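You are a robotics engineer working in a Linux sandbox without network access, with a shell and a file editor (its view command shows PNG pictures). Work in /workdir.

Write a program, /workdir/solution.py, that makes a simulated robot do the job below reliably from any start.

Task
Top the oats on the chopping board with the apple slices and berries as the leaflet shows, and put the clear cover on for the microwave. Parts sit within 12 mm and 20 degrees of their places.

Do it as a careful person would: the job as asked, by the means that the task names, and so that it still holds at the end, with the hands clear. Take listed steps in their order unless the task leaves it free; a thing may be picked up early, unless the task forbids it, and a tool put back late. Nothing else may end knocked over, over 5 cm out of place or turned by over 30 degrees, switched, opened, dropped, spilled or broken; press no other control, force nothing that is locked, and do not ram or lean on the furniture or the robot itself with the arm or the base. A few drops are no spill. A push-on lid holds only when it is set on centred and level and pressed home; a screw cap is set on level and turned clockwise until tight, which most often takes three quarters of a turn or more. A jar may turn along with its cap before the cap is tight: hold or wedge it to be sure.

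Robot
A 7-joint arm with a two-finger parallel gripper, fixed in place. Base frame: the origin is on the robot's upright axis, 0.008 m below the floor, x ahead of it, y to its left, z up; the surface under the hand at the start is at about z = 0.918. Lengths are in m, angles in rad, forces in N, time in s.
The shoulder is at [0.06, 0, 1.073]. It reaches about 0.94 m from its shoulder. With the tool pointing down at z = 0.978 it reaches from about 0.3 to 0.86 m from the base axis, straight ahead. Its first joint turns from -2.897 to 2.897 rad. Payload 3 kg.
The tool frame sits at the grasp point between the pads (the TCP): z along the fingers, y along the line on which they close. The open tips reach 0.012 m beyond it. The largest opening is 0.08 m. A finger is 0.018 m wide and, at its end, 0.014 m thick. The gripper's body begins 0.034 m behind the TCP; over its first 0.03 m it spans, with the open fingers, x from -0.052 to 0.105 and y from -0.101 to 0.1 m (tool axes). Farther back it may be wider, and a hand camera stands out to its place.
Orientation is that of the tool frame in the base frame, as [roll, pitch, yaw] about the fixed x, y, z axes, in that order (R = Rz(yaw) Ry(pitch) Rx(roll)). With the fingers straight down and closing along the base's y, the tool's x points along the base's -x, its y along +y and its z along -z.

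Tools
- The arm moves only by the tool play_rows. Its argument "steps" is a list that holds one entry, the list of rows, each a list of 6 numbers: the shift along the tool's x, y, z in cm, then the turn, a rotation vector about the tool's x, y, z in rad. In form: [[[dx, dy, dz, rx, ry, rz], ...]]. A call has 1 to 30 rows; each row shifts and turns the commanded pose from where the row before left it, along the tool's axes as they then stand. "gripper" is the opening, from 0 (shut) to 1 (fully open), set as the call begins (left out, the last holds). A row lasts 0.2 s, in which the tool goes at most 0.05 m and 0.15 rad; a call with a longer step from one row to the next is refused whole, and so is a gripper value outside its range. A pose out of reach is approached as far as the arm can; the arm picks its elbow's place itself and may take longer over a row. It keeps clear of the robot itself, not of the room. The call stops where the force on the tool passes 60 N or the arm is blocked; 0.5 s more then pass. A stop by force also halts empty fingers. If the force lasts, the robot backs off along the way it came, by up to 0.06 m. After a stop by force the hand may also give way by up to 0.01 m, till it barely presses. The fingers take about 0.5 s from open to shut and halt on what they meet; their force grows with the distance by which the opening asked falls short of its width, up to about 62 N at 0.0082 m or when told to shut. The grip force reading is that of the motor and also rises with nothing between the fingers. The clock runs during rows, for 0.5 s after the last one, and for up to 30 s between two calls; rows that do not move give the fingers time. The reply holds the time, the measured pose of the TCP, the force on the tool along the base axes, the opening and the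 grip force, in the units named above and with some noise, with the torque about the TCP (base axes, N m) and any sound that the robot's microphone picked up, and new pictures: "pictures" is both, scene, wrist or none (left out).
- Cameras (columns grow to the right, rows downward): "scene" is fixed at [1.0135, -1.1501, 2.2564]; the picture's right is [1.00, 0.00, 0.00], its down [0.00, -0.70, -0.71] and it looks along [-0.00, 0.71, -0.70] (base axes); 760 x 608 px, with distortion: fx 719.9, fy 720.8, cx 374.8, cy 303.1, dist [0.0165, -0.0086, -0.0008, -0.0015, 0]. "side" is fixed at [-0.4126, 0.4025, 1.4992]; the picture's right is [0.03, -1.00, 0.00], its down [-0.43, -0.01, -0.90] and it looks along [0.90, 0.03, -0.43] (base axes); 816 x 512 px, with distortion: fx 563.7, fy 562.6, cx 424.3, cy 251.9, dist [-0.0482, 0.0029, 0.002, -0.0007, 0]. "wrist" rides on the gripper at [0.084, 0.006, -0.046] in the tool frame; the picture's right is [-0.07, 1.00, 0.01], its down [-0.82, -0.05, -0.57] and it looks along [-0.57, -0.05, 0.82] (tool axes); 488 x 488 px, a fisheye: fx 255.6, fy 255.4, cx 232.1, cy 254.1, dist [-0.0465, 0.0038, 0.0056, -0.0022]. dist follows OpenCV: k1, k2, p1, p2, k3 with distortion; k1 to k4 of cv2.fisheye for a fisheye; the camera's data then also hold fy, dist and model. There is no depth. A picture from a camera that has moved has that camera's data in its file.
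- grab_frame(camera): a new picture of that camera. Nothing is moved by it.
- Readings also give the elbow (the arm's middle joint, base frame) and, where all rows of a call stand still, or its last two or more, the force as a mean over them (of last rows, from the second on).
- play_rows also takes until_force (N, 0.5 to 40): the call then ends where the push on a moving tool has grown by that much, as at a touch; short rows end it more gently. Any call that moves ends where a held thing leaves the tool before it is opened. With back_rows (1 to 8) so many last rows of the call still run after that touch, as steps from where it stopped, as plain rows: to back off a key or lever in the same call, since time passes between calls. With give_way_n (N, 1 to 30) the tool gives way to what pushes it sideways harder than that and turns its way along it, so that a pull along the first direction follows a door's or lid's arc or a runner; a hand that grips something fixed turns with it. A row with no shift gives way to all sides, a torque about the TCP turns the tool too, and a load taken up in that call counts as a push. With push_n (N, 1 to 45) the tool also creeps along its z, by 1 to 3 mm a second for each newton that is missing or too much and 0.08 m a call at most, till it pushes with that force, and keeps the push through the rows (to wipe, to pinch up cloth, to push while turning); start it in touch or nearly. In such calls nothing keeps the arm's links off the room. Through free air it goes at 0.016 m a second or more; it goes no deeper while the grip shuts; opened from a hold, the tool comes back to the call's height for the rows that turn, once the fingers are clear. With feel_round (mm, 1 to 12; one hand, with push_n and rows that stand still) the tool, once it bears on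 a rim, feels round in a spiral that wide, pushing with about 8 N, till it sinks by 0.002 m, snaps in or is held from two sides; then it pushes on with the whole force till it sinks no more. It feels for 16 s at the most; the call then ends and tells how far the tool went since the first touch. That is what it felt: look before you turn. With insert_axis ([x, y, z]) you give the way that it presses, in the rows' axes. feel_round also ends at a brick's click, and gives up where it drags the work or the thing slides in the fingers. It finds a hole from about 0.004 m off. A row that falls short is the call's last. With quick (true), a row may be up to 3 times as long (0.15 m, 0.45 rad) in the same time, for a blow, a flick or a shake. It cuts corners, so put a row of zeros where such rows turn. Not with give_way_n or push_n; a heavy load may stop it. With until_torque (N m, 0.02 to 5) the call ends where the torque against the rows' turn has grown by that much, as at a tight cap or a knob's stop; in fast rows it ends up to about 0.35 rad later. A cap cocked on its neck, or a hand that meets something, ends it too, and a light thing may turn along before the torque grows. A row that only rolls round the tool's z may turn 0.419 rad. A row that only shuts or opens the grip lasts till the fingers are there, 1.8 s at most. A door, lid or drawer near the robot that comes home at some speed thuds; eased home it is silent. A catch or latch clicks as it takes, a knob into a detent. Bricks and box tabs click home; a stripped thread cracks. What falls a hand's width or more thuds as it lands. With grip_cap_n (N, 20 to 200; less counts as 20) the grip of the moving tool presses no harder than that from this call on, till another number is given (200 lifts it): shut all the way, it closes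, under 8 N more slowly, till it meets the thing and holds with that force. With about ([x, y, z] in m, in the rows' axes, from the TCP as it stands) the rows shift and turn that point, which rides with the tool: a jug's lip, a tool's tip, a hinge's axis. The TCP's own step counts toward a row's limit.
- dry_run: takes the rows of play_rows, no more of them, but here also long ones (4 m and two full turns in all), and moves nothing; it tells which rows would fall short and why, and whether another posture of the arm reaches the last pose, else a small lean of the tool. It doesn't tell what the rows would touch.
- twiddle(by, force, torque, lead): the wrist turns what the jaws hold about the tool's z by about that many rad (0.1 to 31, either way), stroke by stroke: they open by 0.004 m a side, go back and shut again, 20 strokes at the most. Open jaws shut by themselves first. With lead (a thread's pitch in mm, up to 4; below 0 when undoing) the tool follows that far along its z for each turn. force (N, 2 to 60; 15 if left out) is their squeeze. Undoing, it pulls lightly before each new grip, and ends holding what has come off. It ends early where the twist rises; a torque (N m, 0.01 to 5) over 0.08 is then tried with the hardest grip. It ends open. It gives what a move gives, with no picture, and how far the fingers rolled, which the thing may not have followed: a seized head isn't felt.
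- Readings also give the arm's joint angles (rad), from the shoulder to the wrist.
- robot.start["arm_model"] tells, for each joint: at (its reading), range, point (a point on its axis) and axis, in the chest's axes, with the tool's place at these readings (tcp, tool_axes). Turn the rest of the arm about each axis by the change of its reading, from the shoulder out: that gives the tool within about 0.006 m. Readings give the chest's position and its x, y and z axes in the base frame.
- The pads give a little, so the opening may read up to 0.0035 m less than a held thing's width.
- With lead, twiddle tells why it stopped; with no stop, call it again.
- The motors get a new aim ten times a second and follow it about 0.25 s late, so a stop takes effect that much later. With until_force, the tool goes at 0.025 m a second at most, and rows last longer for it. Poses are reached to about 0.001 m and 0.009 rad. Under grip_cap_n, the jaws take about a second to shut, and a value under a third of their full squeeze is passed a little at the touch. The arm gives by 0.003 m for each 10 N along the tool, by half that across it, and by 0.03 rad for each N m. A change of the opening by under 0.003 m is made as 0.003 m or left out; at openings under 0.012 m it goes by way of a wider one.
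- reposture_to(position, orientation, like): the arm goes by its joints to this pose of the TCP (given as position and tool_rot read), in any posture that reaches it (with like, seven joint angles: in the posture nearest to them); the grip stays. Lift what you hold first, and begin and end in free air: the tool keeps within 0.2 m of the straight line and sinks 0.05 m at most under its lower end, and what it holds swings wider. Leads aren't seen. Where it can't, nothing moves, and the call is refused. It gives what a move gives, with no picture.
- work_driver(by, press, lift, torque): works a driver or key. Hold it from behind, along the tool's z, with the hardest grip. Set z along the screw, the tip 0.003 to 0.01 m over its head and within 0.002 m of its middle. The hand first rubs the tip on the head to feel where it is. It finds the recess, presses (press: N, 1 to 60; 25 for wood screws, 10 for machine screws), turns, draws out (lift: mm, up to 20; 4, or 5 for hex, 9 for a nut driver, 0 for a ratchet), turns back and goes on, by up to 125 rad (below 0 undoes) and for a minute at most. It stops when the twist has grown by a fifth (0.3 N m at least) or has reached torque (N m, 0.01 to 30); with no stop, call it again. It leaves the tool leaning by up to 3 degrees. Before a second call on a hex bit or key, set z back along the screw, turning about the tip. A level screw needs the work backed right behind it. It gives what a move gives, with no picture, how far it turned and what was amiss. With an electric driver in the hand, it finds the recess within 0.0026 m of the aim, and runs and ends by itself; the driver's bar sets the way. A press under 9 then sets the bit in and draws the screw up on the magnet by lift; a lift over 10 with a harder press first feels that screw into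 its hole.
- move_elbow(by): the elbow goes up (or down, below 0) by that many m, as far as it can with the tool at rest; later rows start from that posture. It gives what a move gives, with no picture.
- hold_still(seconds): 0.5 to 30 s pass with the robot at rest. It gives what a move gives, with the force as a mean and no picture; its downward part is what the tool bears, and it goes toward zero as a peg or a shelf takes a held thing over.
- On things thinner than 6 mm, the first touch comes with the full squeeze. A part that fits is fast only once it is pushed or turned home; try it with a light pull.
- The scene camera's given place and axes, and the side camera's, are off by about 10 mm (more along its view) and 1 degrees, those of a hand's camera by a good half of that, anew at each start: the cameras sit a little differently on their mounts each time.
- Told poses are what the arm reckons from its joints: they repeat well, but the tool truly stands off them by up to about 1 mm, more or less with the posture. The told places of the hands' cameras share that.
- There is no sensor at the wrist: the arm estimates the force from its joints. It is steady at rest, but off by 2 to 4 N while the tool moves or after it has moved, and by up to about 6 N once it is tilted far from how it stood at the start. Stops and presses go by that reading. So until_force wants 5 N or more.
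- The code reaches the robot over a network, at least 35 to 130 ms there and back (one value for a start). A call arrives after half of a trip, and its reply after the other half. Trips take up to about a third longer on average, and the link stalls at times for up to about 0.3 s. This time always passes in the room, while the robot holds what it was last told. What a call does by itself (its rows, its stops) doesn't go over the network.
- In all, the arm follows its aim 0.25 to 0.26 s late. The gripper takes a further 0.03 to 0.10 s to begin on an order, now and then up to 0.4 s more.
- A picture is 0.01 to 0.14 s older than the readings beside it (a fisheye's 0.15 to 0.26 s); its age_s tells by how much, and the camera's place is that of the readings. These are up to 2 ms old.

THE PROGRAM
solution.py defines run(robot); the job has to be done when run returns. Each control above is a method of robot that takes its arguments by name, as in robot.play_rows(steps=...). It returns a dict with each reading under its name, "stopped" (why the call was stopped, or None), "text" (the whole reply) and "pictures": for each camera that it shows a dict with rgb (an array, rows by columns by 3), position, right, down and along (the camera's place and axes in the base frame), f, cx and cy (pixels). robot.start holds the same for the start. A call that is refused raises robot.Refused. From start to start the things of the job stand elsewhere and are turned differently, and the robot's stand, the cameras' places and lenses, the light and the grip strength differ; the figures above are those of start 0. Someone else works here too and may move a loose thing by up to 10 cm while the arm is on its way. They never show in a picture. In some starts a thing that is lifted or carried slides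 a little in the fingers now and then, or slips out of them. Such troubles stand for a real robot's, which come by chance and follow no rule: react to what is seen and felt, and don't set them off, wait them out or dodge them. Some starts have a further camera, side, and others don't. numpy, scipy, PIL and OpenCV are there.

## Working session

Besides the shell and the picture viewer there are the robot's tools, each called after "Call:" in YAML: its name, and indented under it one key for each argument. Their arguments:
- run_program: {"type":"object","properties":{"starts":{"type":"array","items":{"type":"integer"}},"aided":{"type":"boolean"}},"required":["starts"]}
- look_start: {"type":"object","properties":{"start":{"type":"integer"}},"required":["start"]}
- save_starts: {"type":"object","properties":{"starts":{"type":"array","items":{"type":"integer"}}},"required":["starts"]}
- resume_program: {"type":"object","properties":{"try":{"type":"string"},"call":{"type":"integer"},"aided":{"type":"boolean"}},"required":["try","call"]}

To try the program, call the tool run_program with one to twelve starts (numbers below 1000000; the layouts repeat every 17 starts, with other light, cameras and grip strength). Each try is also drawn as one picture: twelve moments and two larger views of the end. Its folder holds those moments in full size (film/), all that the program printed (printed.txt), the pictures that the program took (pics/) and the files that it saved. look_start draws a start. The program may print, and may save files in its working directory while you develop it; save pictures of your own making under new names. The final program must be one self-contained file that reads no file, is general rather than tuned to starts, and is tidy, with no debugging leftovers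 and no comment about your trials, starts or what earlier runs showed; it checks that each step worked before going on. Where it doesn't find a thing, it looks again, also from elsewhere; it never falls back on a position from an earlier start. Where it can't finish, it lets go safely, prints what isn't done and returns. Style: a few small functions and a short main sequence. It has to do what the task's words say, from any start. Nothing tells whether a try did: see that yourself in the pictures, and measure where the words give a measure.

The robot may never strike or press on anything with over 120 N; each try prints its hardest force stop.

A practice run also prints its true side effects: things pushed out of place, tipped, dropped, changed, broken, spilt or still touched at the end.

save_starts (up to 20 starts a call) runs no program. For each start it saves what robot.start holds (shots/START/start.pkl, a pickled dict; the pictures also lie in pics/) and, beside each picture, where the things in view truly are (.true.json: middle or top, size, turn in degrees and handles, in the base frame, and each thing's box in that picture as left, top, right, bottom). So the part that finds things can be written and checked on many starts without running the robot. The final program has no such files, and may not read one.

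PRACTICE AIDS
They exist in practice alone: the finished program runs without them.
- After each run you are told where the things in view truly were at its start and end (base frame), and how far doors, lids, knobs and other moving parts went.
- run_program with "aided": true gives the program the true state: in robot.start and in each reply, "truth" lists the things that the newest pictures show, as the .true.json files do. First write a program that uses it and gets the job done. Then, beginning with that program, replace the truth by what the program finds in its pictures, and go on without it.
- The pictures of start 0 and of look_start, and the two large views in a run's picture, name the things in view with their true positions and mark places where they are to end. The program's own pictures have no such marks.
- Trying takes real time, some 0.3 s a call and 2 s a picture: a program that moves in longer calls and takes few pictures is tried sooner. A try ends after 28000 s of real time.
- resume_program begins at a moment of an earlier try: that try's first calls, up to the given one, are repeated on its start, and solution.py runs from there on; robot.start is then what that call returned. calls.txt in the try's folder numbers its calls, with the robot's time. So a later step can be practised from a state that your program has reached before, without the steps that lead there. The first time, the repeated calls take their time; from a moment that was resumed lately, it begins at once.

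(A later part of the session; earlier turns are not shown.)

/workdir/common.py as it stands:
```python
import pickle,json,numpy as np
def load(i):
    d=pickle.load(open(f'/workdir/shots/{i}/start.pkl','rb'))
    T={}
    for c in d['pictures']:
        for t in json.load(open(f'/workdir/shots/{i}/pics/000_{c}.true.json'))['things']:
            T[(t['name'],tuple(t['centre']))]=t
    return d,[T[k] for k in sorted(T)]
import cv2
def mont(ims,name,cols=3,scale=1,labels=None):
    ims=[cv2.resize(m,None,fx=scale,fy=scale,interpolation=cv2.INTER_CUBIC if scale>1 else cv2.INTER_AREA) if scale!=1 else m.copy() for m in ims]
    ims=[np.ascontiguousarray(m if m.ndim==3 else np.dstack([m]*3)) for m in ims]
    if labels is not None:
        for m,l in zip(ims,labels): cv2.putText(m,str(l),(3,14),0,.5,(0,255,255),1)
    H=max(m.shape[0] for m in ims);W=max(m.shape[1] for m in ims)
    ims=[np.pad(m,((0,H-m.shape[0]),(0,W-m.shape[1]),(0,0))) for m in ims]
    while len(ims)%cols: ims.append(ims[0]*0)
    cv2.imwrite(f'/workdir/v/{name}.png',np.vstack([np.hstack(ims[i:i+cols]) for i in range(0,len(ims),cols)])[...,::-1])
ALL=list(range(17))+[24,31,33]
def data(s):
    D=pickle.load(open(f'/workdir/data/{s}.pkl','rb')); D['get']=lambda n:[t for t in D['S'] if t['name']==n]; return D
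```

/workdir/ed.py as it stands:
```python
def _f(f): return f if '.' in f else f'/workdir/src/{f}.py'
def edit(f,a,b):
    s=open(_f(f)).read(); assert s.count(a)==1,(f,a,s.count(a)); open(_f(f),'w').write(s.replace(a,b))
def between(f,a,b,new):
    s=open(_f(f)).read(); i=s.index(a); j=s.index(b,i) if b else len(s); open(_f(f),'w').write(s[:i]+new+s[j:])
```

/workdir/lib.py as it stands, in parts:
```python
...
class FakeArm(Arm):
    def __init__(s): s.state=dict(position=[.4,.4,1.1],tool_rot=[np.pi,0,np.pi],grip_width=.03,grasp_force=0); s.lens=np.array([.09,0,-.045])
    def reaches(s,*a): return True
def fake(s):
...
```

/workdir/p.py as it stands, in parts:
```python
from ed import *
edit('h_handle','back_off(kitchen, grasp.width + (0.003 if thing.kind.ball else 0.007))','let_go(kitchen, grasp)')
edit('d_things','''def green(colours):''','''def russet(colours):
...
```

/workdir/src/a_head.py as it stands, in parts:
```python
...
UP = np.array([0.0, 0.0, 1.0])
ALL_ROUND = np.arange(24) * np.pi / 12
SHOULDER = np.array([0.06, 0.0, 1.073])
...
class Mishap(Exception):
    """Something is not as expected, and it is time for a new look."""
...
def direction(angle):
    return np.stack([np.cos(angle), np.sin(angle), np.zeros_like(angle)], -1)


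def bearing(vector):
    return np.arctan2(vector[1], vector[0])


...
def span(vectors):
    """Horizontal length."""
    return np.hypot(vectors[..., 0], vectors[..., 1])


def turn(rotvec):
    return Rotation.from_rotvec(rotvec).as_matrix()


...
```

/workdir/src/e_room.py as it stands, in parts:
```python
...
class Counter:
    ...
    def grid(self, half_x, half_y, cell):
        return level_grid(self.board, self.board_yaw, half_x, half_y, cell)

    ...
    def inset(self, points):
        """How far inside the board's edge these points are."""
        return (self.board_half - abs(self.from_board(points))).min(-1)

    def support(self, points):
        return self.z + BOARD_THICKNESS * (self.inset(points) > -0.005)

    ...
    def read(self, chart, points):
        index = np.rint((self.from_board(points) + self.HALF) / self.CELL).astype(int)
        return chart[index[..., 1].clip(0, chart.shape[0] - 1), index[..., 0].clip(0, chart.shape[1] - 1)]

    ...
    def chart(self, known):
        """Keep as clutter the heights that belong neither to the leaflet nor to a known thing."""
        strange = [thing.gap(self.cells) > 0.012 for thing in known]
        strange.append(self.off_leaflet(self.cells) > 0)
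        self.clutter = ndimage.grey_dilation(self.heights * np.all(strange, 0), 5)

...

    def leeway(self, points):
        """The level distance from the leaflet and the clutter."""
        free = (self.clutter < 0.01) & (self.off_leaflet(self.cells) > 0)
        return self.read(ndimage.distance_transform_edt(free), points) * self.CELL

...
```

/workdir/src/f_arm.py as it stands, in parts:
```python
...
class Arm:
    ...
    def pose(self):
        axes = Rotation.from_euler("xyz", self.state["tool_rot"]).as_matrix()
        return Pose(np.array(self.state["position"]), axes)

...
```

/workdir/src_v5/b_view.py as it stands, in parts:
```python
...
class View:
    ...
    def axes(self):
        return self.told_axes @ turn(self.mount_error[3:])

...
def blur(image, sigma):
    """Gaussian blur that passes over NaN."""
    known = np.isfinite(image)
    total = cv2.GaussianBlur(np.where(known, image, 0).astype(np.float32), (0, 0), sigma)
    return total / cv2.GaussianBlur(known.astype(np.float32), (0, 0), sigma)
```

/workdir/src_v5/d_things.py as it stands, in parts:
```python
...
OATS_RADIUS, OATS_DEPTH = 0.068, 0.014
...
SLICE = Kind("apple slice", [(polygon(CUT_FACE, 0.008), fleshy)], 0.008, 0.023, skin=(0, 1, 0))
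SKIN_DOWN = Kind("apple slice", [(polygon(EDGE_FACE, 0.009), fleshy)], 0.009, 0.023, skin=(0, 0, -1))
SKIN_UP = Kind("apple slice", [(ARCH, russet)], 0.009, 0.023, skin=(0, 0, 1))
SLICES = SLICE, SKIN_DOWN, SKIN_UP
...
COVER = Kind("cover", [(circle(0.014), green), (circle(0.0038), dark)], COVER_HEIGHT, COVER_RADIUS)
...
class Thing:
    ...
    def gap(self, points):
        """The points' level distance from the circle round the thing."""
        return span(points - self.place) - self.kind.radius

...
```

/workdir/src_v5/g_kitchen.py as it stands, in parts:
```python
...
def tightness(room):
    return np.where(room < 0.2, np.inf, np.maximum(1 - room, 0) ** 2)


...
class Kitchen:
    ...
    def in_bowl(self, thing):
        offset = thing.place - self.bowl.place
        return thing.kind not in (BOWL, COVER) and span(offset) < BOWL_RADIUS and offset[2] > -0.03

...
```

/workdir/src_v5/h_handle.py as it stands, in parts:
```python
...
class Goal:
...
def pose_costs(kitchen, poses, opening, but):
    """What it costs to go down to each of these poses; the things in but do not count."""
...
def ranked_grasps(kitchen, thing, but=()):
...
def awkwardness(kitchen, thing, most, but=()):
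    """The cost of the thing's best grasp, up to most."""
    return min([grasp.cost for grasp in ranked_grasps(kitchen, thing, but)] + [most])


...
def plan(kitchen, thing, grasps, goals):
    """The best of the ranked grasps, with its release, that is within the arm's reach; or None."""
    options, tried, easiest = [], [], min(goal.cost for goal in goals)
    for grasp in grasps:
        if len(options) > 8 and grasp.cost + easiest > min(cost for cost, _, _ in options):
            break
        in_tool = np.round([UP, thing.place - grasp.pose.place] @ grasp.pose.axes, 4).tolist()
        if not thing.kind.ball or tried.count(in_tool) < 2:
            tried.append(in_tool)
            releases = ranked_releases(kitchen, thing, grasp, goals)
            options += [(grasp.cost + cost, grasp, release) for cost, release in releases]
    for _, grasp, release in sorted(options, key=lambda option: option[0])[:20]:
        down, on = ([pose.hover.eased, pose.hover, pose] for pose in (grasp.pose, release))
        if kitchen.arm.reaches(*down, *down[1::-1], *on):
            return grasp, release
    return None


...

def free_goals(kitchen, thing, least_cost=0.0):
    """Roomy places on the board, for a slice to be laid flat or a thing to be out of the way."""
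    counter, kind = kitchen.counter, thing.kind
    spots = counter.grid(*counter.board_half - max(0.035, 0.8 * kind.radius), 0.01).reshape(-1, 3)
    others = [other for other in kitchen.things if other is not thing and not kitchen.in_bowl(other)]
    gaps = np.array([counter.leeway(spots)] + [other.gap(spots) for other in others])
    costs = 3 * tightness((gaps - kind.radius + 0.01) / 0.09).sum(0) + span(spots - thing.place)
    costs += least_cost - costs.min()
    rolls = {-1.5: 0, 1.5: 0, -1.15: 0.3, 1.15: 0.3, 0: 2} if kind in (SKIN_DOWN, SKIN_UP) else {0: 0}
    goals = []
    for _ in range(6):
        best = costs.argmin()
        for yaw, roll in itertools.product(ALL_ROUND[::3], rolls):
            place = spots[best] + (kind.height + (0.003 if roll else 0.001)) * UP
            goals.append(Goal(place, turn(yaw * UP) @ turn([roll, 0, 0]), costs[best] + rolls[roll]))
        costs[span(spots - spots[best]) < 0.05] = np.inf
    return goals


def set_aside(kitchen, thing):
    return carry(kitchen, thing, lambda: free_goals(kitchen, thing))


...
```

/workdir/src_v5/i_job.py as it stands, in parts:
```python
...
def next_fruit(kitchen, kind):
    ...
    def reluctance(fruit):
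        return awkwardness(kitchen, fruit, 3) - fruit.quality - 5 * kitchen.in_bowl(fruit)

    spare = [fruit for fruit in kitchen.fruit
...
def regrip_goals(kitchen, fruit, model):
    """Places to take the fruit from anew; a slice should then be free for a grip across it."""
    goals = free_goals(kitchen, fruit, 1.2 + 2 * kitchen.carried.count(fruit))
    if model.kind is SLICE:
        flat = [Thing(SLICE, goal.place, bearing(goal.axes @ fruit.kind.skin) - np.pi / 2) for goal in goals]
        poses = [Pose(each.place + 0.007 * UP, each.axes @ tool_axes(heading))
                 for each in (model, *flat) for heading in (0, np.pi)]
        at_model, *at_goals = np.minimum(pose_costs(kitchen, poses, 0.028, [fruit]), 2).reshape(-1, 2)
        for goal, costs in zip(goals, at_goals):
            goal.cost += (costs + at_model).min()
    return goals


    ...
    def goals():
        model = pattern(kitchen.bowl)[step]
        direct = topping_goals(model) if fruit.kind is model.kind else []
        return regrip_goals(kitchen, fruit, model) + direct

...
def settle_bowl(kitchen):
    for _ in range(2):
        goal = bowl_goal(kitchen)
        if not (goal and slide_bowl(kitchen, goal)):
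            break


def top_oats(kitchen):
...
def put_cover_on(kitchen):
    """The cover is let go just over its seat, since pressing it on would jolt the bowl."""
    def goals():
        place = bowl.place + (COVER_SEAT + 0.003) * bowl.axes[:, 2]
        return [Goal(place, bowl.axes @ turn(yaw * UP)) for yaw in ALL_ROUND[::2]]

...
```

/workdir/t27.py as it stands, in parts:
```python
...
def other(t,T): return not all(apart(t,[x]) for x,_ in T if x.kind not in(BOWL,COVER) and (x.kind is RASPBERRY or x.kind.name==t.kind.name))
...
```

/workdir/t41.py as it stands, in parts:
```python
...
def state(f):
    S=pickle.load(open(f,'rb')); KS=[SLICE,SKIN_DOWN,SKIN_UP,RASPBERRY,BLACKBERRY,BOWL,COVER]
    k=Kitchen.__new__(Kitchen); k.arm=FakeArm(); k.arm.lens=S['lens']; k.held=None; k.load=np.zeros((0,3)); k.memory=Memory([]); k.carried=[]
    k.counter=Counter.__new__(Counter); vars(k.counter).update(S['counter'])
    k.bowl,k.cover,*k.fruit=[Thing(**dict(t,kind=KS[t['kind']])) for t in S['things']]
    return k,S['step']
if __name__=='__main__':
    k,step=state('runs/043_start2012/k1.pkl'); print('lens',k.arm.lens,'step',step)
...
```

View /workdir/v/map.png

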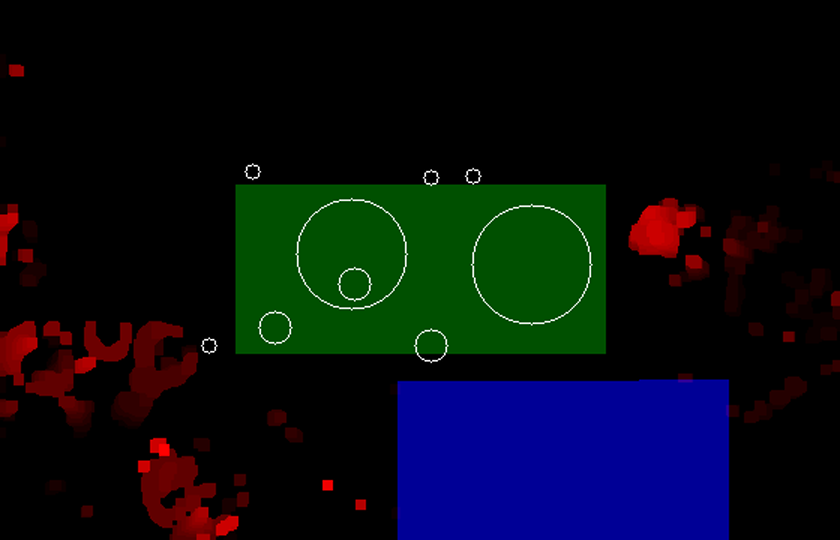

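```bash
cd /workdir; export OMP_NUM_THREADS=1 OPENBLAS_NUM_THREADS=1; python3 - <<'E'
from ed import *
edit('e_room','''    def leeway(self, points):''','''    def rests(self, radius):
        """Where a thing this big can be put down: on the board, and on bare counter beside it."""
        spots = self.grid(*self.board_half + 0.16, 0.01).reshape(-1, 3)
        spots[:, 2] = self.support(spots)
        bare = ndimage.minimum_filter(blur(self.bare, 3) > 0.3, int(2 * radius / self.CELL) + 10)
        beside = self.read(bare, spots) & (self.inset(spots) < -radius - 0.04)
        return spots[self.inset(spots) > max(0.035, 0.8 * radius)], spots[beside]

    def leeway(self, points):''')
between('h_handle','def free_goals','def set_aside','''def roomy_spots(kitchen, thing, spots, count):
    """(cost, place) of the roomiest few of these spots, well apart from each other."""
    others = [other for other in kitchen.things if other is not thing and not kitchen.in_bowl(other)]
    gaps = np.array([kitchen.counter.leeway(spots)] + [other.gap(spots) for other in others])
    costs = 3 * tightness((gaps - thing.kind.radius + 0.01) / 0.09).sum(0) + span(spots - thing.place)
    found = []
    while len(found) < count and np.isfinite(costs).any():
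        found.append((costs.min(), spots[costs.argmin()]))
        costs[span(spots - found[-1][1]) < 0.05] = np.inf
    return found


def free_goals(kitchen, thing, least_cost=0.0):
    """Roomy places, best on the board, for a slice to be laid flat or a thing to be out of the way."""
    kind = thing.kind
    on_board, on_counter = kitchen.counter.rests(kind.radius)
    spots = roomy_spots(kitchen, thing, on_board, 6)
    spots += [(cost + 1.5, place) for cost, place in roomy_spots(kitchen, thing, on_counter, 3)]
    offset = least_cost - min((cost for cost, _ in spots), default=0)
    rolls = {-1.5: 0, 1.5: 0, -1.15: 0.3, 1.15: 0.3, 0: 2} if kind in (SKIN_DOWN, SKIN_UP) else {0: 0}
    return [Goal(place + (kind.height + (0.003 if roll else 0.001)) * UP,
                 turn(yaw * UP) @ turn([roll, 0, 0]), cost + offset + rolls[roll])
            for (cost, place), yaw, roll in itertools.product(spots, ALL_ROUND[::3], rolls)]


''')
edit('h_handle','''    options, tried, easiest = [], [], min(goal.cost for goal in goals)
''','''    if not goals:
        return None
    options, tried, easiest = [], [], min(goal.cost for goal in goals)
''')
edit('i_job','np.minimum(pose_costs(kitchen, poses, 0.028, [fruit]), 2)','np.minimum(pose_costs(kitchen, poses, 0.028, [fruit]), 5)')
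edit('i_job','''        return awkwardness(kitchen, fruit, 3) - fruit.quality - 5 * kitchen.in_bowl(fruit)
''','''        in_vain = max(kitchen.carried.count(fruit) - 2, 0)
        return awkwardness(kitchen, fruit, 3) + in_vain - fruit.quality - 5 * kitchen.in_bowl(fruit)
''')
E
cat > t42.py <<'E'
"""whole-plan kinematic simulation with random disturbances: t42.py seeds..."""
from t41 import *
import lib
cv2.setNumThreads(1)
LENS=[(lambda l:(np.array(l['pic']['position'])-l['p'])@l['R'])(pickle.load(open(f,'rb'))['L'][0]) for f in []]
def settle(k,t,axes):
    if t.kind in SLICES:
        s=axes@t.kind.skin
        if abs(s[2])<.6: t.kind,t.yaw=SLICE,bearing(s)-np.pi/2
        else: t.kind,t.yaw=(SKIN_UP if s[2]>0 else SKIN_DOWN),bearing(axes[:,0])
    t.lean=np.zeros(2); t.place[2]=(k.bowl.place[2]-OATS_DEPTH if k.in_bowl(t) else k.counter.support(t.place))+t.kind.height
def shove(k,t,R):
    for _ in range(50):
        d=R.uniform(.03,.1)*direction(R.uniform(0,7)); p=t.place+d; r=t.kind.radius
        if all(o.gap(p)>r+.008 for o in k.things if o is not t and not k.in_bowl(o)) and k.counter.leeway(p)>r+.01 and abs(k.counter.inset(p))>.6*r and span(p-SHOULDER)<.87 and (k.counter.inset(p)>0)==(k.counter.inset(t.place)>0):
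            for o in [o for o in k.fruit if t is k.bowl and k.in_bowl(o)]+[t]: o.place=o.place+d
            return True
def simulate(k,R,movers):
    log=[]; k.inspect=lambda t:None; k.inspect_bowl=lambda:None
    def carry(k,t,goals):
        G=goals(); p=plan(k,t,ranked_grasps(k,t),G); n=t.kind.name[0]
        if not p: log.append(n+'?'); return False
        if len(log) in movers:
            x=k.bowl if R.random()<.25 else t; shove(k,x,R); log.append('~'+x.kind.name[:2]); k.carried=[]; raise Mishap('moved')
        g,r=p; M=r.axes@g.pose.axes.T; k.carried.append(t); axes=M@t.axes
        t.place=r.place+M@(t.place-g.pose.place)+R.normal(0,.0007,3)
        if t.kind is not COVER or span(t.place-k.bowl.place)>.05: settle(k,t,axes)
        log.append((n.upper() if span(t.place-k.bowl.place)<.07 else n+'_'*int(k.counter.inset(t.place)<0))+(f'{g.cost:.1f}' if g.cost>1.5 else '')); return True
    def slide(k,goal):
        way=(goal.place-k.bowl.place)*[1,1,0]; climbs=k.counter.inset(k.bowl.place)<0<k.counter.inset(goal.place)
        G=[g for g in ranked_grasps(k,k.bowl) if not climbs or (g.pose.place-k.bowl.place)@way>.06*span(way)]
        if not plan(k,k.bowl,G,[goal]): log.append('O?'); return False
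        d=goal.place-k.bowl.place+R.normal(0,.001,3)*[1,1,0]
        for o in [o for o in k.fruit if k.in_bowl(o)]+[k.bowl]: o.place=o.place+d
        k.bowl.lean=np.zeros(2); log.append('O'); return True
    lib.carry,lib.slide_bowl=carry,slide; lib.MOST_MOVES=22; bad=0
    while bad<2:
        try:
            settle_bowl(k); top_oats(k); put_cover_on(k)
            return ('ok  ' if span(k.cover.place-k.bowl.place)<.01 else 'FAIL'),log
        except Mishap as m:
            if str(m)!='moved': log.append(f'[{m}]'); bad+=1
    return 'FAIL',log
def case(seed):
    R=np.random.default_rng(seed); k,D=fake(seed%17); k.arm.lens=np.array([.09,0,-.045])+R.uniform(-.007,.007,3); k.counter.chart(k.things)
    if seed%17 in(13,16): k.bowl.lean=np.array([.01,0])
    for t in k.things: t.quality=R.uniform(.8,1); t.place=t.place+R.normal(0,.001,3)*[1,1,0]
    return k,R,set(R.integers(0,12,R.integers(0,3)).tolist())
if __name__=='__main__':
    for a in sys.argv[1:]:
        t=time.time(); r,log=simulate(*((state(a)[0],np.random.default_rng(0),()) if 'pkl' in a else case(int(a))))
        print(r,a,f'L{int(a)%17}' if a.isdigit() else '',*log,f't{time.time()-t:.0f}',flush=True)
E
python3 t42.py runs/043_start2012/k1.pkl 6 & python3 t42.py 11 14; wait; python3 - <<'E'
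import json,glob,pickle,numpy as np
from scipy.spatial.transform import Rotation
L=[]
for f in glob.glob('/workdir/shots/*/start.pkl'):
    d=pickle.load(open(f,'rb')); L.append((np.array(d['pictures']['wrist']['position'])-d['position'])@Rotation.from_euler('xyz',d['tool_rot']).as_matrix())
print(np.min(L,0),np.max(L,0))
E
```

```text
ok   runs/043_start2012/k1.pkl  a_ A a_ A R B B B C t49
ok   11 L11 a A ~bo A a1.5 A R ~bl B B B C t83
ok   6 L6 O a A a ~ap a A A R B B B C t70
ok   14 L14 O a A A a A r1.7 R ~bo O B B B C t66
[ 0.08389886 -0.00641848 -0.04849928] [ 0.0964991   0.00653313 -0.04170075]
```

```bash
cd /workdir && ls && cat mk.sh && wc -l src/*.py && cat t42.py
```

```text
common.py
data
dev.py
ed.py
ev.py
exp
final_v1.py.txt
geo.py
lg.py
lib.py
mk.sh
odd.sh
p.py
p1.py
p2.py
p3.py
p4.py
p5.py
p6.py
p7.py
pics
runs
shots
solution.py
src
src_v1
src_v2
src_v3
src_v4
src_v5
start0
t1.py
t10.py
t11.py
t12.py
t13.py
t14.py
t15.py
t16.py
t17.py
t18.py
t19.py
t2.py
t20.py
t21.py
t22.py
t23.py
t24.py
t25.py
t26.py
t27.py
t28.py
t29.py
t3.py
t30.py
t31.py
t32.py
t33.py
t34.py
t35.py
t36.py
t37.py
t38.py
t39.py
t4.py
t40.py
t41.py
t42.py
t5.py
t6.py
t7.py
t8.py
t9.py
v
cd /workdir; if [ "$1" = final ]; then cat src/*.py > solution.py; else cat src/*.py dev.py > solution.py; fi; python3 -c "import solution"; wc -l solution.py
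   84 src/a_head.py
  113 src/b_view.py
   48 src/c_board.py
  218 src/d_things.py
  121 src/e_room.py
  191 src/f_arm.py
  258 src/g_kitchen.py
  321 src/h_handle.py
  151 src/i_job.py
 1505 total
"""whole-plan kinematic simulation with random disturbances: t42.py seeds..."""
from t41 import *
import lib
cv2.setNumThreads(1)
LENS=[(lambda l:(np.array(l['pic']['position'])-l['p'])@l['R'])(pickle.load(open(f,'rb'))['L'][0]) for f in []]
def settle(k,t,axes):
    if t.kind in SLICES:
        s=axes@t.kind.skin
        if abs(s[2])<.6: t.kind,t.yaw=SLICE,bearing(s)-np.pi/2
        else: t.kind,t.yaw=(SKIN_UP if s[2]>0 else SKIN_DOWN),bearing(axes[:,0])
    t.lean=np.zeros(2); t.place[2]=(k.bowl.place[2]-OATS_DEPTH if k.in_bowl(t) else k.counter.support(t.place))+t.kind.height
def shove(k,t,R):
    for _ in range(50):
        d=R.uniform(.03,.1)*direction(R.uniform(0,7)); p=t.place+d; r=t.kind.radius
        if all(o.gap(p)>r+.008 for o in k.things if o is not t and not k.in_bowl(o)) and k.counter.leeway(p)>r+.01 and abs(k.counter.inset(p))>.6*r and span(p-SHOULDER)<.87 and (k.counter.inset(p)>0)==(k.counter.inset(t.place)>0):
            for o in [o for o in k.fruit if t is k.bowl and k.in_bowl(o)]+[t]: o.place=o.place+d
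            return True
def simulate(k,R,movers):
    log=[]; k.inspect=lambda t:None; k.inspect_bowl=lambda:None
    def carry(k,t,goals):
        G=goals(); p=plan(k,t,ranked_grasps(k,t),G); n=t.kind.name[0]
        if not p: log.append(n+'?'); return False
        if len(log) in movers:
            x=k.bowl if R.random()<.25 else t; shove(k,x,R); log.append('~'+x.kind.name[:2]); k.carried=[]; raise Mishap('moved')
        g,r=p; M=r.axes@g.pose.axes.T; k.carried.append(t); axes=M@t.axes
        t.place=r.place+M@(t.place-g.pose.place)+R.normal(0,.0007,3)
        if t.kind is not COVER or span(t.place-k.bowl.place)>.05: settle(k,t,axes)
        log.append((n.upper() if span(t.place-k.bowl.place)<.07 else n+'_'*int(k.counter.inset(t.place)<0))+(f'{g.cost:.1f}' if g.cost>1.5 else '')); return True
    def slide(k,goal):
        way=(goal.place-k.bowl.place)*[1,1,0]; climbs=k.counter.inset(k.bowl.place)<0<k.counter.inset(goal.place)
        G=[g for g in ranked_grasps(k,k.bowl) if not climbs or (g.pose.place-k.bowl.place)@way>.06*span(way)]
        if not plan(k,k.bowl,G,[goal]): log.append('O?'); return False
        d=goal.place-k.bowl.place+R.normal(0,.001,3)*[1,1,0]
        for o in [o for o in k.fruit if k.in_bowl(o)]+[k.bowl]: o.place=o.place+d
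        k.bowl.lean=np.zeros(2); log.append('O'); return True
    lib.carry,lib.slide_bowl=carry,slide; lib.MOST_MOVES=22; bad=0
    while bad<2:
        try:
            settle_bowl(k); top_oats(k); put_cover_on(k)
            return ('ok  ' if span(k.cover.place-k.bowl.place)<.01 else 'FAIL'),log
        except Mishap as m:
            if str(m)!='moved': log.append(f'[{m}]'); bad+=1
    return 'FAIL',log
def case(seed):
    R=np.random.default_rng(seed); k,D=fake(seed%17); k.arm.lens=np.array([.09,0,-.045])+R.uniform(-.007,.007,3); k.counter.chart(k.things)
    if seed%17 in(13,16): k.bowl.lean=np.array([.01,0])
    for t in k.things: t.quality=R.uniform(.8,1); t.place=t.place+R.normal(0,.001,3)*[1,1,0]
    return k,R,set(R.integers(0,12,R.integers(0,3)).tolist())
if __name__=='__main__':
    for a in sys.argv[1:]:
        t=time.time(); r,log=simulate(*((state(a)[0],np.random.default_rng(0),()) if 'pkl' in a else case(int(a))))
        print(r,a,f'L{int(a)%17}' if a.isdigit() else '',*log,f't{time.time()-t:.0f}',flush=True)
```

```bash
cd /workdir && cat src/a_head.py src/e_room.py src/i_job.py
```

```text
"""Top the oats with apple slices and berries as the leaflet shows, then cover the bowl.

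Everything is found with the wrist camera. Lengths are in m, angles in rad, forces in N.
"""
import contextlib
import copy
import itertools
import warnings
from dataclasses import dataclass, field, replace

import cv2
import numpy as np
from scipy import ndimage
from scipy.optimize import least_squares
from scipy.spatial.transform import Rotation

warnings.simplefilter("ignore", RuntimeWarning)  # what no picture shows is NaN
RNG = np.random.default_rng(0)
UP = np.array([0.0, 0.0, 1.0])
ALL_ROUND = np.arange(24) * np.pi / 12
SHOULDER = np.array([0.06, 0.0, 1.073])
UPPER_ARM, FOREARM, WRIST_OFFSET, FLANGE = 0.327, 0.393, 0.088, 0.207
NOMINAL_COUNTER = 0.918


class Mishap(Exception):
    """Something is not as expected, and it is time for a new look."""


# ---------------------------------------------------------------- geometry

def direction(angle):
    return np.stack([np.cos(angle), np.sin(angle), np.zeros_like(angle)], -1)


def bearing(vector):
    return np.arctan2(vector[1], vector[0])


def wrap(angle, low=-np.pi):
    return (angle - low) % (2 * np.pi) + low


def span(vectors):
    """Horizontal length."""
    return np.hypot(vectors[..., 0], vectors[..., 1])


def turn(rotvec):
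    return Rotation.from_rotvec(rotvec).as_matrix()


def rotvec_of(axes):
    return Rotation.from_matrix(axes).as_rotvec()


def angle_between(axes, other_axes):
    return np.linalg.norm(rotvec_of(axes.T @ other_axes))


def circle(radius, z=0.0, count=32):
    return radius * direction(np.linspace(0, 2 * np.pi, count, endpoint=False)) + z * UP


def level_grid(centre, yaw, half_x, half_y, cell):
    x, y = np.meshgrid(np.arange(-half_x, half_x, cell), np.arange(-half_y, half_y, cell))
    return centre + x[..., None] * direction(yaw) + y[..., None] * direction(yaw + np.pi / 2)


def disc(radius, cell):
    points = level_grid(0 * UP, 0, radius, radius, cell).reshape(-1, 3)
    return points[span(points) < radius]


def maximise(score, start, spread, rounds=14, samples=160):
    """Cross-entropy search; score rates a batch of parameter vectors."""
    best, spread = np.array(start, float), np.array(spread, float)
    for _ in range(rounds):
        trials = best + spread * RNG.standard_normal((samples, len(best)))
        elite = trials[np.argsort(-np.nan_to_num(score(trials), nan=-9))[:samples // 10]]
        best, spread = elite.mean(0), 0.35 * spread + 0.65 * elite.std(0)
    return best, np.nan_to_num(score(best[None])[0], nan=-9)


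# ---------------------------------------------------------------- counter

def commonest(values, width):
    values = np.sort(values)
    counts = np.searchsorted(values, values + width) - np.searchsorted(values, values - width)
    return np.median(values[abs(values - values[counts.argmax()]) < width])


def find_leaflet(points):
    """From points over the counter: the way its reader faces, its foot's middle, half width and slope."""
    def on_plane(ahead, slope):
        feet = points @ (direction(ahead) - slope * UP)
        return points[abs(feet - commonest(feet, 0.004)) < 0.004]

    def misses(plane):
        return sheet @ (direction(plane[0]) - plane[1] * UP) - plane[2]

    if len(points) < 10:
        raise Mishap("the leaflet was not found")
    planes = itertools.product(np.arange(-np.pi, np.pi, 0.02), np.arange(0.3, 0.8, 0.03))
    guess = max(planes, key=lambda plane: len(on_plane(*plane)))
    sheet = on_plane(*guess)
    ahead, slope, foot = least_squares(misses, [*guess, 0]).x
    left = direction(ahead + np.pi / 2)
    printed = sheet @ left
    ends = np.percentile(printed[abs(printed - np.median(printed)) < 0.35], [1, 99]) + [-0.035, 0.065]
    return ahead, foot * direction(ahead) + ends.mean() * left, max(np.ptp(ends) / 2, 0.205), slope


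def agreement(views, grid):
    """How well the pictures agree that the surface lies at these points."""
    grey = [view.colours(grid).mean(-1) for view in views]
    detail = [g - blur(g, 1.6) for g in grey]
    detail = np.array([d / np.sqrt(blur(d * d, 2) + 1e-4) for d in detail])
    count = np.isfinite(detail).sum(0)
    pairs = np.nansum(detail, 0) ** 2 - np.nansum(detail ** 2, 0)
    return blur(pairs / (count * (count - 1) + 4), 2)


class Counter:
    """What stands still: the counter's top, the board, the leaflet and other kitchen things."""

    HALF, CELL = np.array([0.56, 0.36]), 0.002

    def __init__(self, views):
        points = calibrate(views)
        self.z = commonest(points[:, 2], 0.002)
        board, _ = fit_board(views, spot_board(views, self.z)[0], (0.005, 0.002))
        self.board, self.board_yaw, self.board_half = board[:3], board[3], board[4:]
        points = points - self.z * UP
        raised = points[(abs(points[:, 2] - 0.16) < 0.13) & (span(points - self.board) < 0.6)]
        self.ahead, self.leaflet_foot, self.leaflet_half, self.leaflet_slope = find_leaflet(raised)
        self.cells = self.grid(*self.HALF, self.CELL) - BOARD_THICKNESS * UP
        self.bare, self.heights = self.sweep(views)
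        self.clutter = self.heights

    def grid(self, half_x, half_y, cell):
        return level_grid(self.board, self.board_yaw, half_x, half_y, cell)

    def from_board(self, points):
        return ((points - self.board) @ turn(self.board_yaw * UP))[..., :2]

    def inset(self, points):
        """How far inside the board's edge these points are."""
        return (self.board_half - abs(self.from_board(points))).min(-1)

    def support(self, points):
        return self.z + BOARD_THICKNESS * (self.inset(points) > -0.005)

    def off_leaflet(self, points):
        """The points' distance from the leaflet's stand."""
        x, y, z = np.moveaxis((points - self.leaflet_foot - self.z * UP) @ turn(self.ahead * UP), -1, 0)
        before = (z * self.leaflet_slope - x) / np.hypot(1, self.leaflet_slope)
        return np.max([before, x - 0.25, abs(y) - self.leaflet_half, z - 0.29], 0)

    def read(self, chart, points):
        index = np.rint((self.from_board(points) + self.HALF) / self.CELL).astype(int)
        return chart[index[..., 1].clip(0, chart.shape[0] - 1), index[..., 0].clip(0, chart.shape[1] - 1)]

    def sweep(self, views):
        """Maps of where the counter is bare, and of the heights of what stands off the board."""
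        rises = np.arange(0, 0.09, 0.004)
        scores = np.array([agreement(views, self.cells + rise * UP) for rise in rises])
        bare = blur(scores[0], 1.5)
        solid = (scores.max(0) > 0.25) & (bare < 0.25) & (self.inset(self.cells) < -0.03)
        return bare, ndimage.grey_closing(ndimage.grey_opening(rises[scores.argmax(0)] * solid, 3), 7)

    def chart(self, known):
        """Keep as clutter the heights that belong neither to the leaflet nor to a known thing."""
        strange = [thing.gap(self.cells) > 0.012 for thing in known]
        strange.append(self.off_leaflet(self.cells) > 0)
        self.clutter = ndimage.grey_dilation(self.heights * np.all(strange, 0), 5)

    def spots(self, margin, cell):
        """Where something may stand, on the board and round it."""
        spots = self.grid(*self.board_half + margin, cell).reshape(-1, 3)
        spots[:, 2] = self.support(spots)
        return spots[(self.off_leaflet(spots) > -0.01) & (self.read(self.bare, spots) < 0.4)]

    def rests(self, radius):
        """Where a thing this big can be put down: on the board, and on bare counter beside it."""
        spots = self.grid(*self.board_half + 0.16, 0.01).reshape(-1, 3)
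        spots[:, 2] = self.support(spots)
        bare = ndimage.minimum_filter(blur(self.bare, 3) > 0.3, int(2 * radius / self.CELL) + 10)
        beside = self.read(bare, spots) & (self.inset(spots) < -radius - 0.04)
        return spots[self.inset(spots) > max(0.035, 0.8 * radius)], spots[beside]

    def leeway(self, points):
        """The level distance from the leaflet and the clutter."""
        free = (self.clutter < 0.01) & (self.off_leaflet(self.cells) > 0)
        return self.read(ndimage.distance_transform_edt(free), points) * self.CELL

    def rooms(self, points):
        """As Thing.room, for the counter's top, the board, the leaflet and the clutter."""
        height, clutter = points[..., 2] - self.z, self.read(self.clutter, points)
        return [height / 0.002,
                np.maximum(-self.inset(points) / 0.004, (height - BOARD_THICKNESS) / 0.002),
                (self.off_leaflet(points) + 0.001) / (0.007 + 0.07 * abs(height)),
                np.where(clutter > 0.02, (height - clutter) / 0.025, 1)]


# ---------------------------------------------------------------- the job

# The leaflet's steps: kind, distance from the bowl's middle, and angle in its drawing from above.
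# Slices lie along their radius, with the skin to the anticlockwise side.
LEAFLET = [(SLICE, 0.039, 90), (SLICE, 0.039, 210), (SLICE, 0.039, 330), (RASPBERRY, 0.0, 82),
           (BLACKBERRY, 0.044, 150), (BLACKBERRY, 0.044, 270), (BLACKBERRY, 0.044, 30)]
MOST_SURVEYS, MOST_MOVES = 15, 40


def pattern(bowl):
    """The fruit as the leaflet shows it, in the order of its steps."""
    models = []
    for kind, radius, degrees in LEAFLET:
        angle = np.radians(degrees)
        offset = bowl.axes @ (radius * direction(angle) + (kind.height - OATS_DEPTH) * UP)
        models.append(Thing(kind, bowl.place + offset, bowl.yaw + angle, bowl.lean))
    return models


def sits_as(fruit, model, share=0.65):
    """Whether the fruit lies like the model, within this share of what the task allows."""
    off = np.linalg.norm(fruit.place - model.place) / 0.012
    turned = angle_between(fruit.axes, model.axes) / np.radians(20)
    return fruit.kind is model.kind and off < share and (fruit.kind.ball or turned < share)


def in_place(fruit, bowl, **tolerance):
    return any(sits_as(fruit, model, **tolerance) for model in pattern(bowl))


def topping_goals(model):
    """A fruit's place, or as second best a little off it; slices leave the fingers room in the middle."""
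    if model.kind is SLICE:
        return [Goal(model.place + model.axes @ [0.002, 0, drop], model.axes, 150 * drop)
                for drop in (0.001, 0.004)]
    shifts = [0.001 * UP, *circle(0.0035, 0.001, 6) @ model.axes.T, 0.012 * UP, 0.015 * UP]
    return [Goal(model.place + shift, turn((model.yaw + yaw) * UP), 100 * span(shift) + 150 * shift[2])
            for yaw, shift in itertools.product(ALL_ROUND, shifts)]


def next_fruit(kitchen, kind):
    """Of the fruit of this kind that is not in place, the one to take next."""
    def reluctance(fruit):
        in_vain = max(kitchen.carried.count(fruit) - 2, 0)
        return awkwardness(kitchen, fruit, 3) + in_vain - fruit.quality - 5 * kitchen.in_bowl(fruit)

    spare = [fruit for fruit in kitchen.fruit
             if fruit.kind.name == kind.name and not in_place(fruit, kitchen.bowl)]
    if not spare:
        raise Mishap(f"no {kind.name} was found")
    return min(spare, key=reluctance)


def regrip_goals(kitchen, fruit, model):
    """Places to take the fruit from anew; a slice should then be free for a grip across it."""
    goals = free_goals(kitchen, fruit, 1.2 + 2 * kitchen.carried.count(fruit))
    if model.kind is SLICE:
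        flat = [Thing(SLICE, goal.place, bearing(goal.axes @ fruit.kind.skin) - np.pi / 2) for goal in goals]
        poses = [Pose(each.place + 0.007 * UP, each.axes @ tool_axes(heading))
                 for each in (model, *flat) for heading in (0, np.pi)]
        at_model, *at_goals = np.minimum(pose_costs(kitchen, poses, 0.028, [fruit]), 5).reshape(-1, 2)
        for goal, costs in zip(goals, at_goals):
            goal.cost += (costs + at_model).min()
    return goals


def serve(kitchen, step):
    """Bring this step's fruit to its place, or to where it can be gripped better."""
    def goals():
        model = pattern(kitchen.bowl)[step]
        direct = topping_goals(model) if fruit.kind is model.kind else []
        return regrip_goals(kitchen, fruit, model) + direct

    fruit = next_fruit(kitchen, LEAFLET[step][0])
    if not kitchen.in_bowl(fruit):
        kitchen.inspect(fruit)
    if not carry(kitchen, fruit, goals):
        clear_way(kitchen, fruit)
    kitchen.inspect_bowl()


def uncover(kitchen):
    """Take off a cover that has come to lie on the bowl."""
    if span(kitchen.cover.place - kitchen.bowl.place) < 0.12:
        kitchen.inspect(kitchen.cover)
        set_aside(kitchen, kitchen.cover)


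def settle_bowl(kitchen):
    for _ in range(2):
        goal = bowl_goal(kitchen)
        if not (goal and slide_bowl(kitchen, goal)):
            break


def top_oats(kitchen):
    memory = kitchen.memory
    while True:
        steps = [step for step, model in enumerate(pattern(kitchen.bowl))
                 if not any(sits_as(fruit, model) for fruit in kitchen.fruit)]
        memory.undone = [LEAFLET[step][0] for step in steps] + [COVER]
        if not steps:
            return
        if memory.moves == MOST_MOVES:
            raise Mishap("the fruit does not stay in place")
        memory.moves += 1
        serve(kitchen, steps[0])


def put_cover_on(kitchen):
    """The cover is let go just over its seat, since pressing it on would jolt the bowl."""
    def goals():
        place = bowl.place + (COVER_SEAT + 0.003) * bowl.axes[:, 2]
        return [Goal(place, bowl.axes @ turn(yaw * UP)) for yaw in ALL_ROUND[::2]]

    bowl, cover = kitchen.bowl, kitchen.cover
    for _ in range(3):
        kitchen.inspect(cover)
        if carry(kitchen, cover, goals):
            break
        clear_way(kitchen, cover)


def check_dish(kitchen):
    bowl, cover = kitchen.bowl, kitchen.cover
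    views = kitchen.inspect(cover)
    miss = cover.place - bowl.place - COVER_SEAT * bowl.axes[:, 2]
    if span(miss) > 0.006 or abs(miss[2]) > 0.003:
        raise Mishap("the cover does not sit on the bowl")
    if not all(in_place(fruit, bowl, share=0.9) for fruit in kitchen.fruit_in_bowl(views)):
        raise Mishap("some fruit has shifted under the cover")
    kitchen.memory.undone = []


def run(robot):
    arm, memory = Arm(robot), Memory(undone=[kind for kind, _, _ in LEAFLET] + [COVER])
    for _ in range(MOST_SURVEYS):
        try:
            kitchen = Kitchen(arm, memory)
            uncover(kitchen)
            kitchen.take_stock()
            settle_bowl(kitchen)
            top_oats(kitchen)
            put_cover_on(kitchen)
            check_dish(kitchen)
            break
        except Mishap as mishap:
            print(f"Looking again: {mishap}.")
    withdraw(arm)
    undone = ", ".join(kind.name for kind in memory.undone)
    print(f"Not in place: {undone}." if undone else "The oats are topped and covered.")
```

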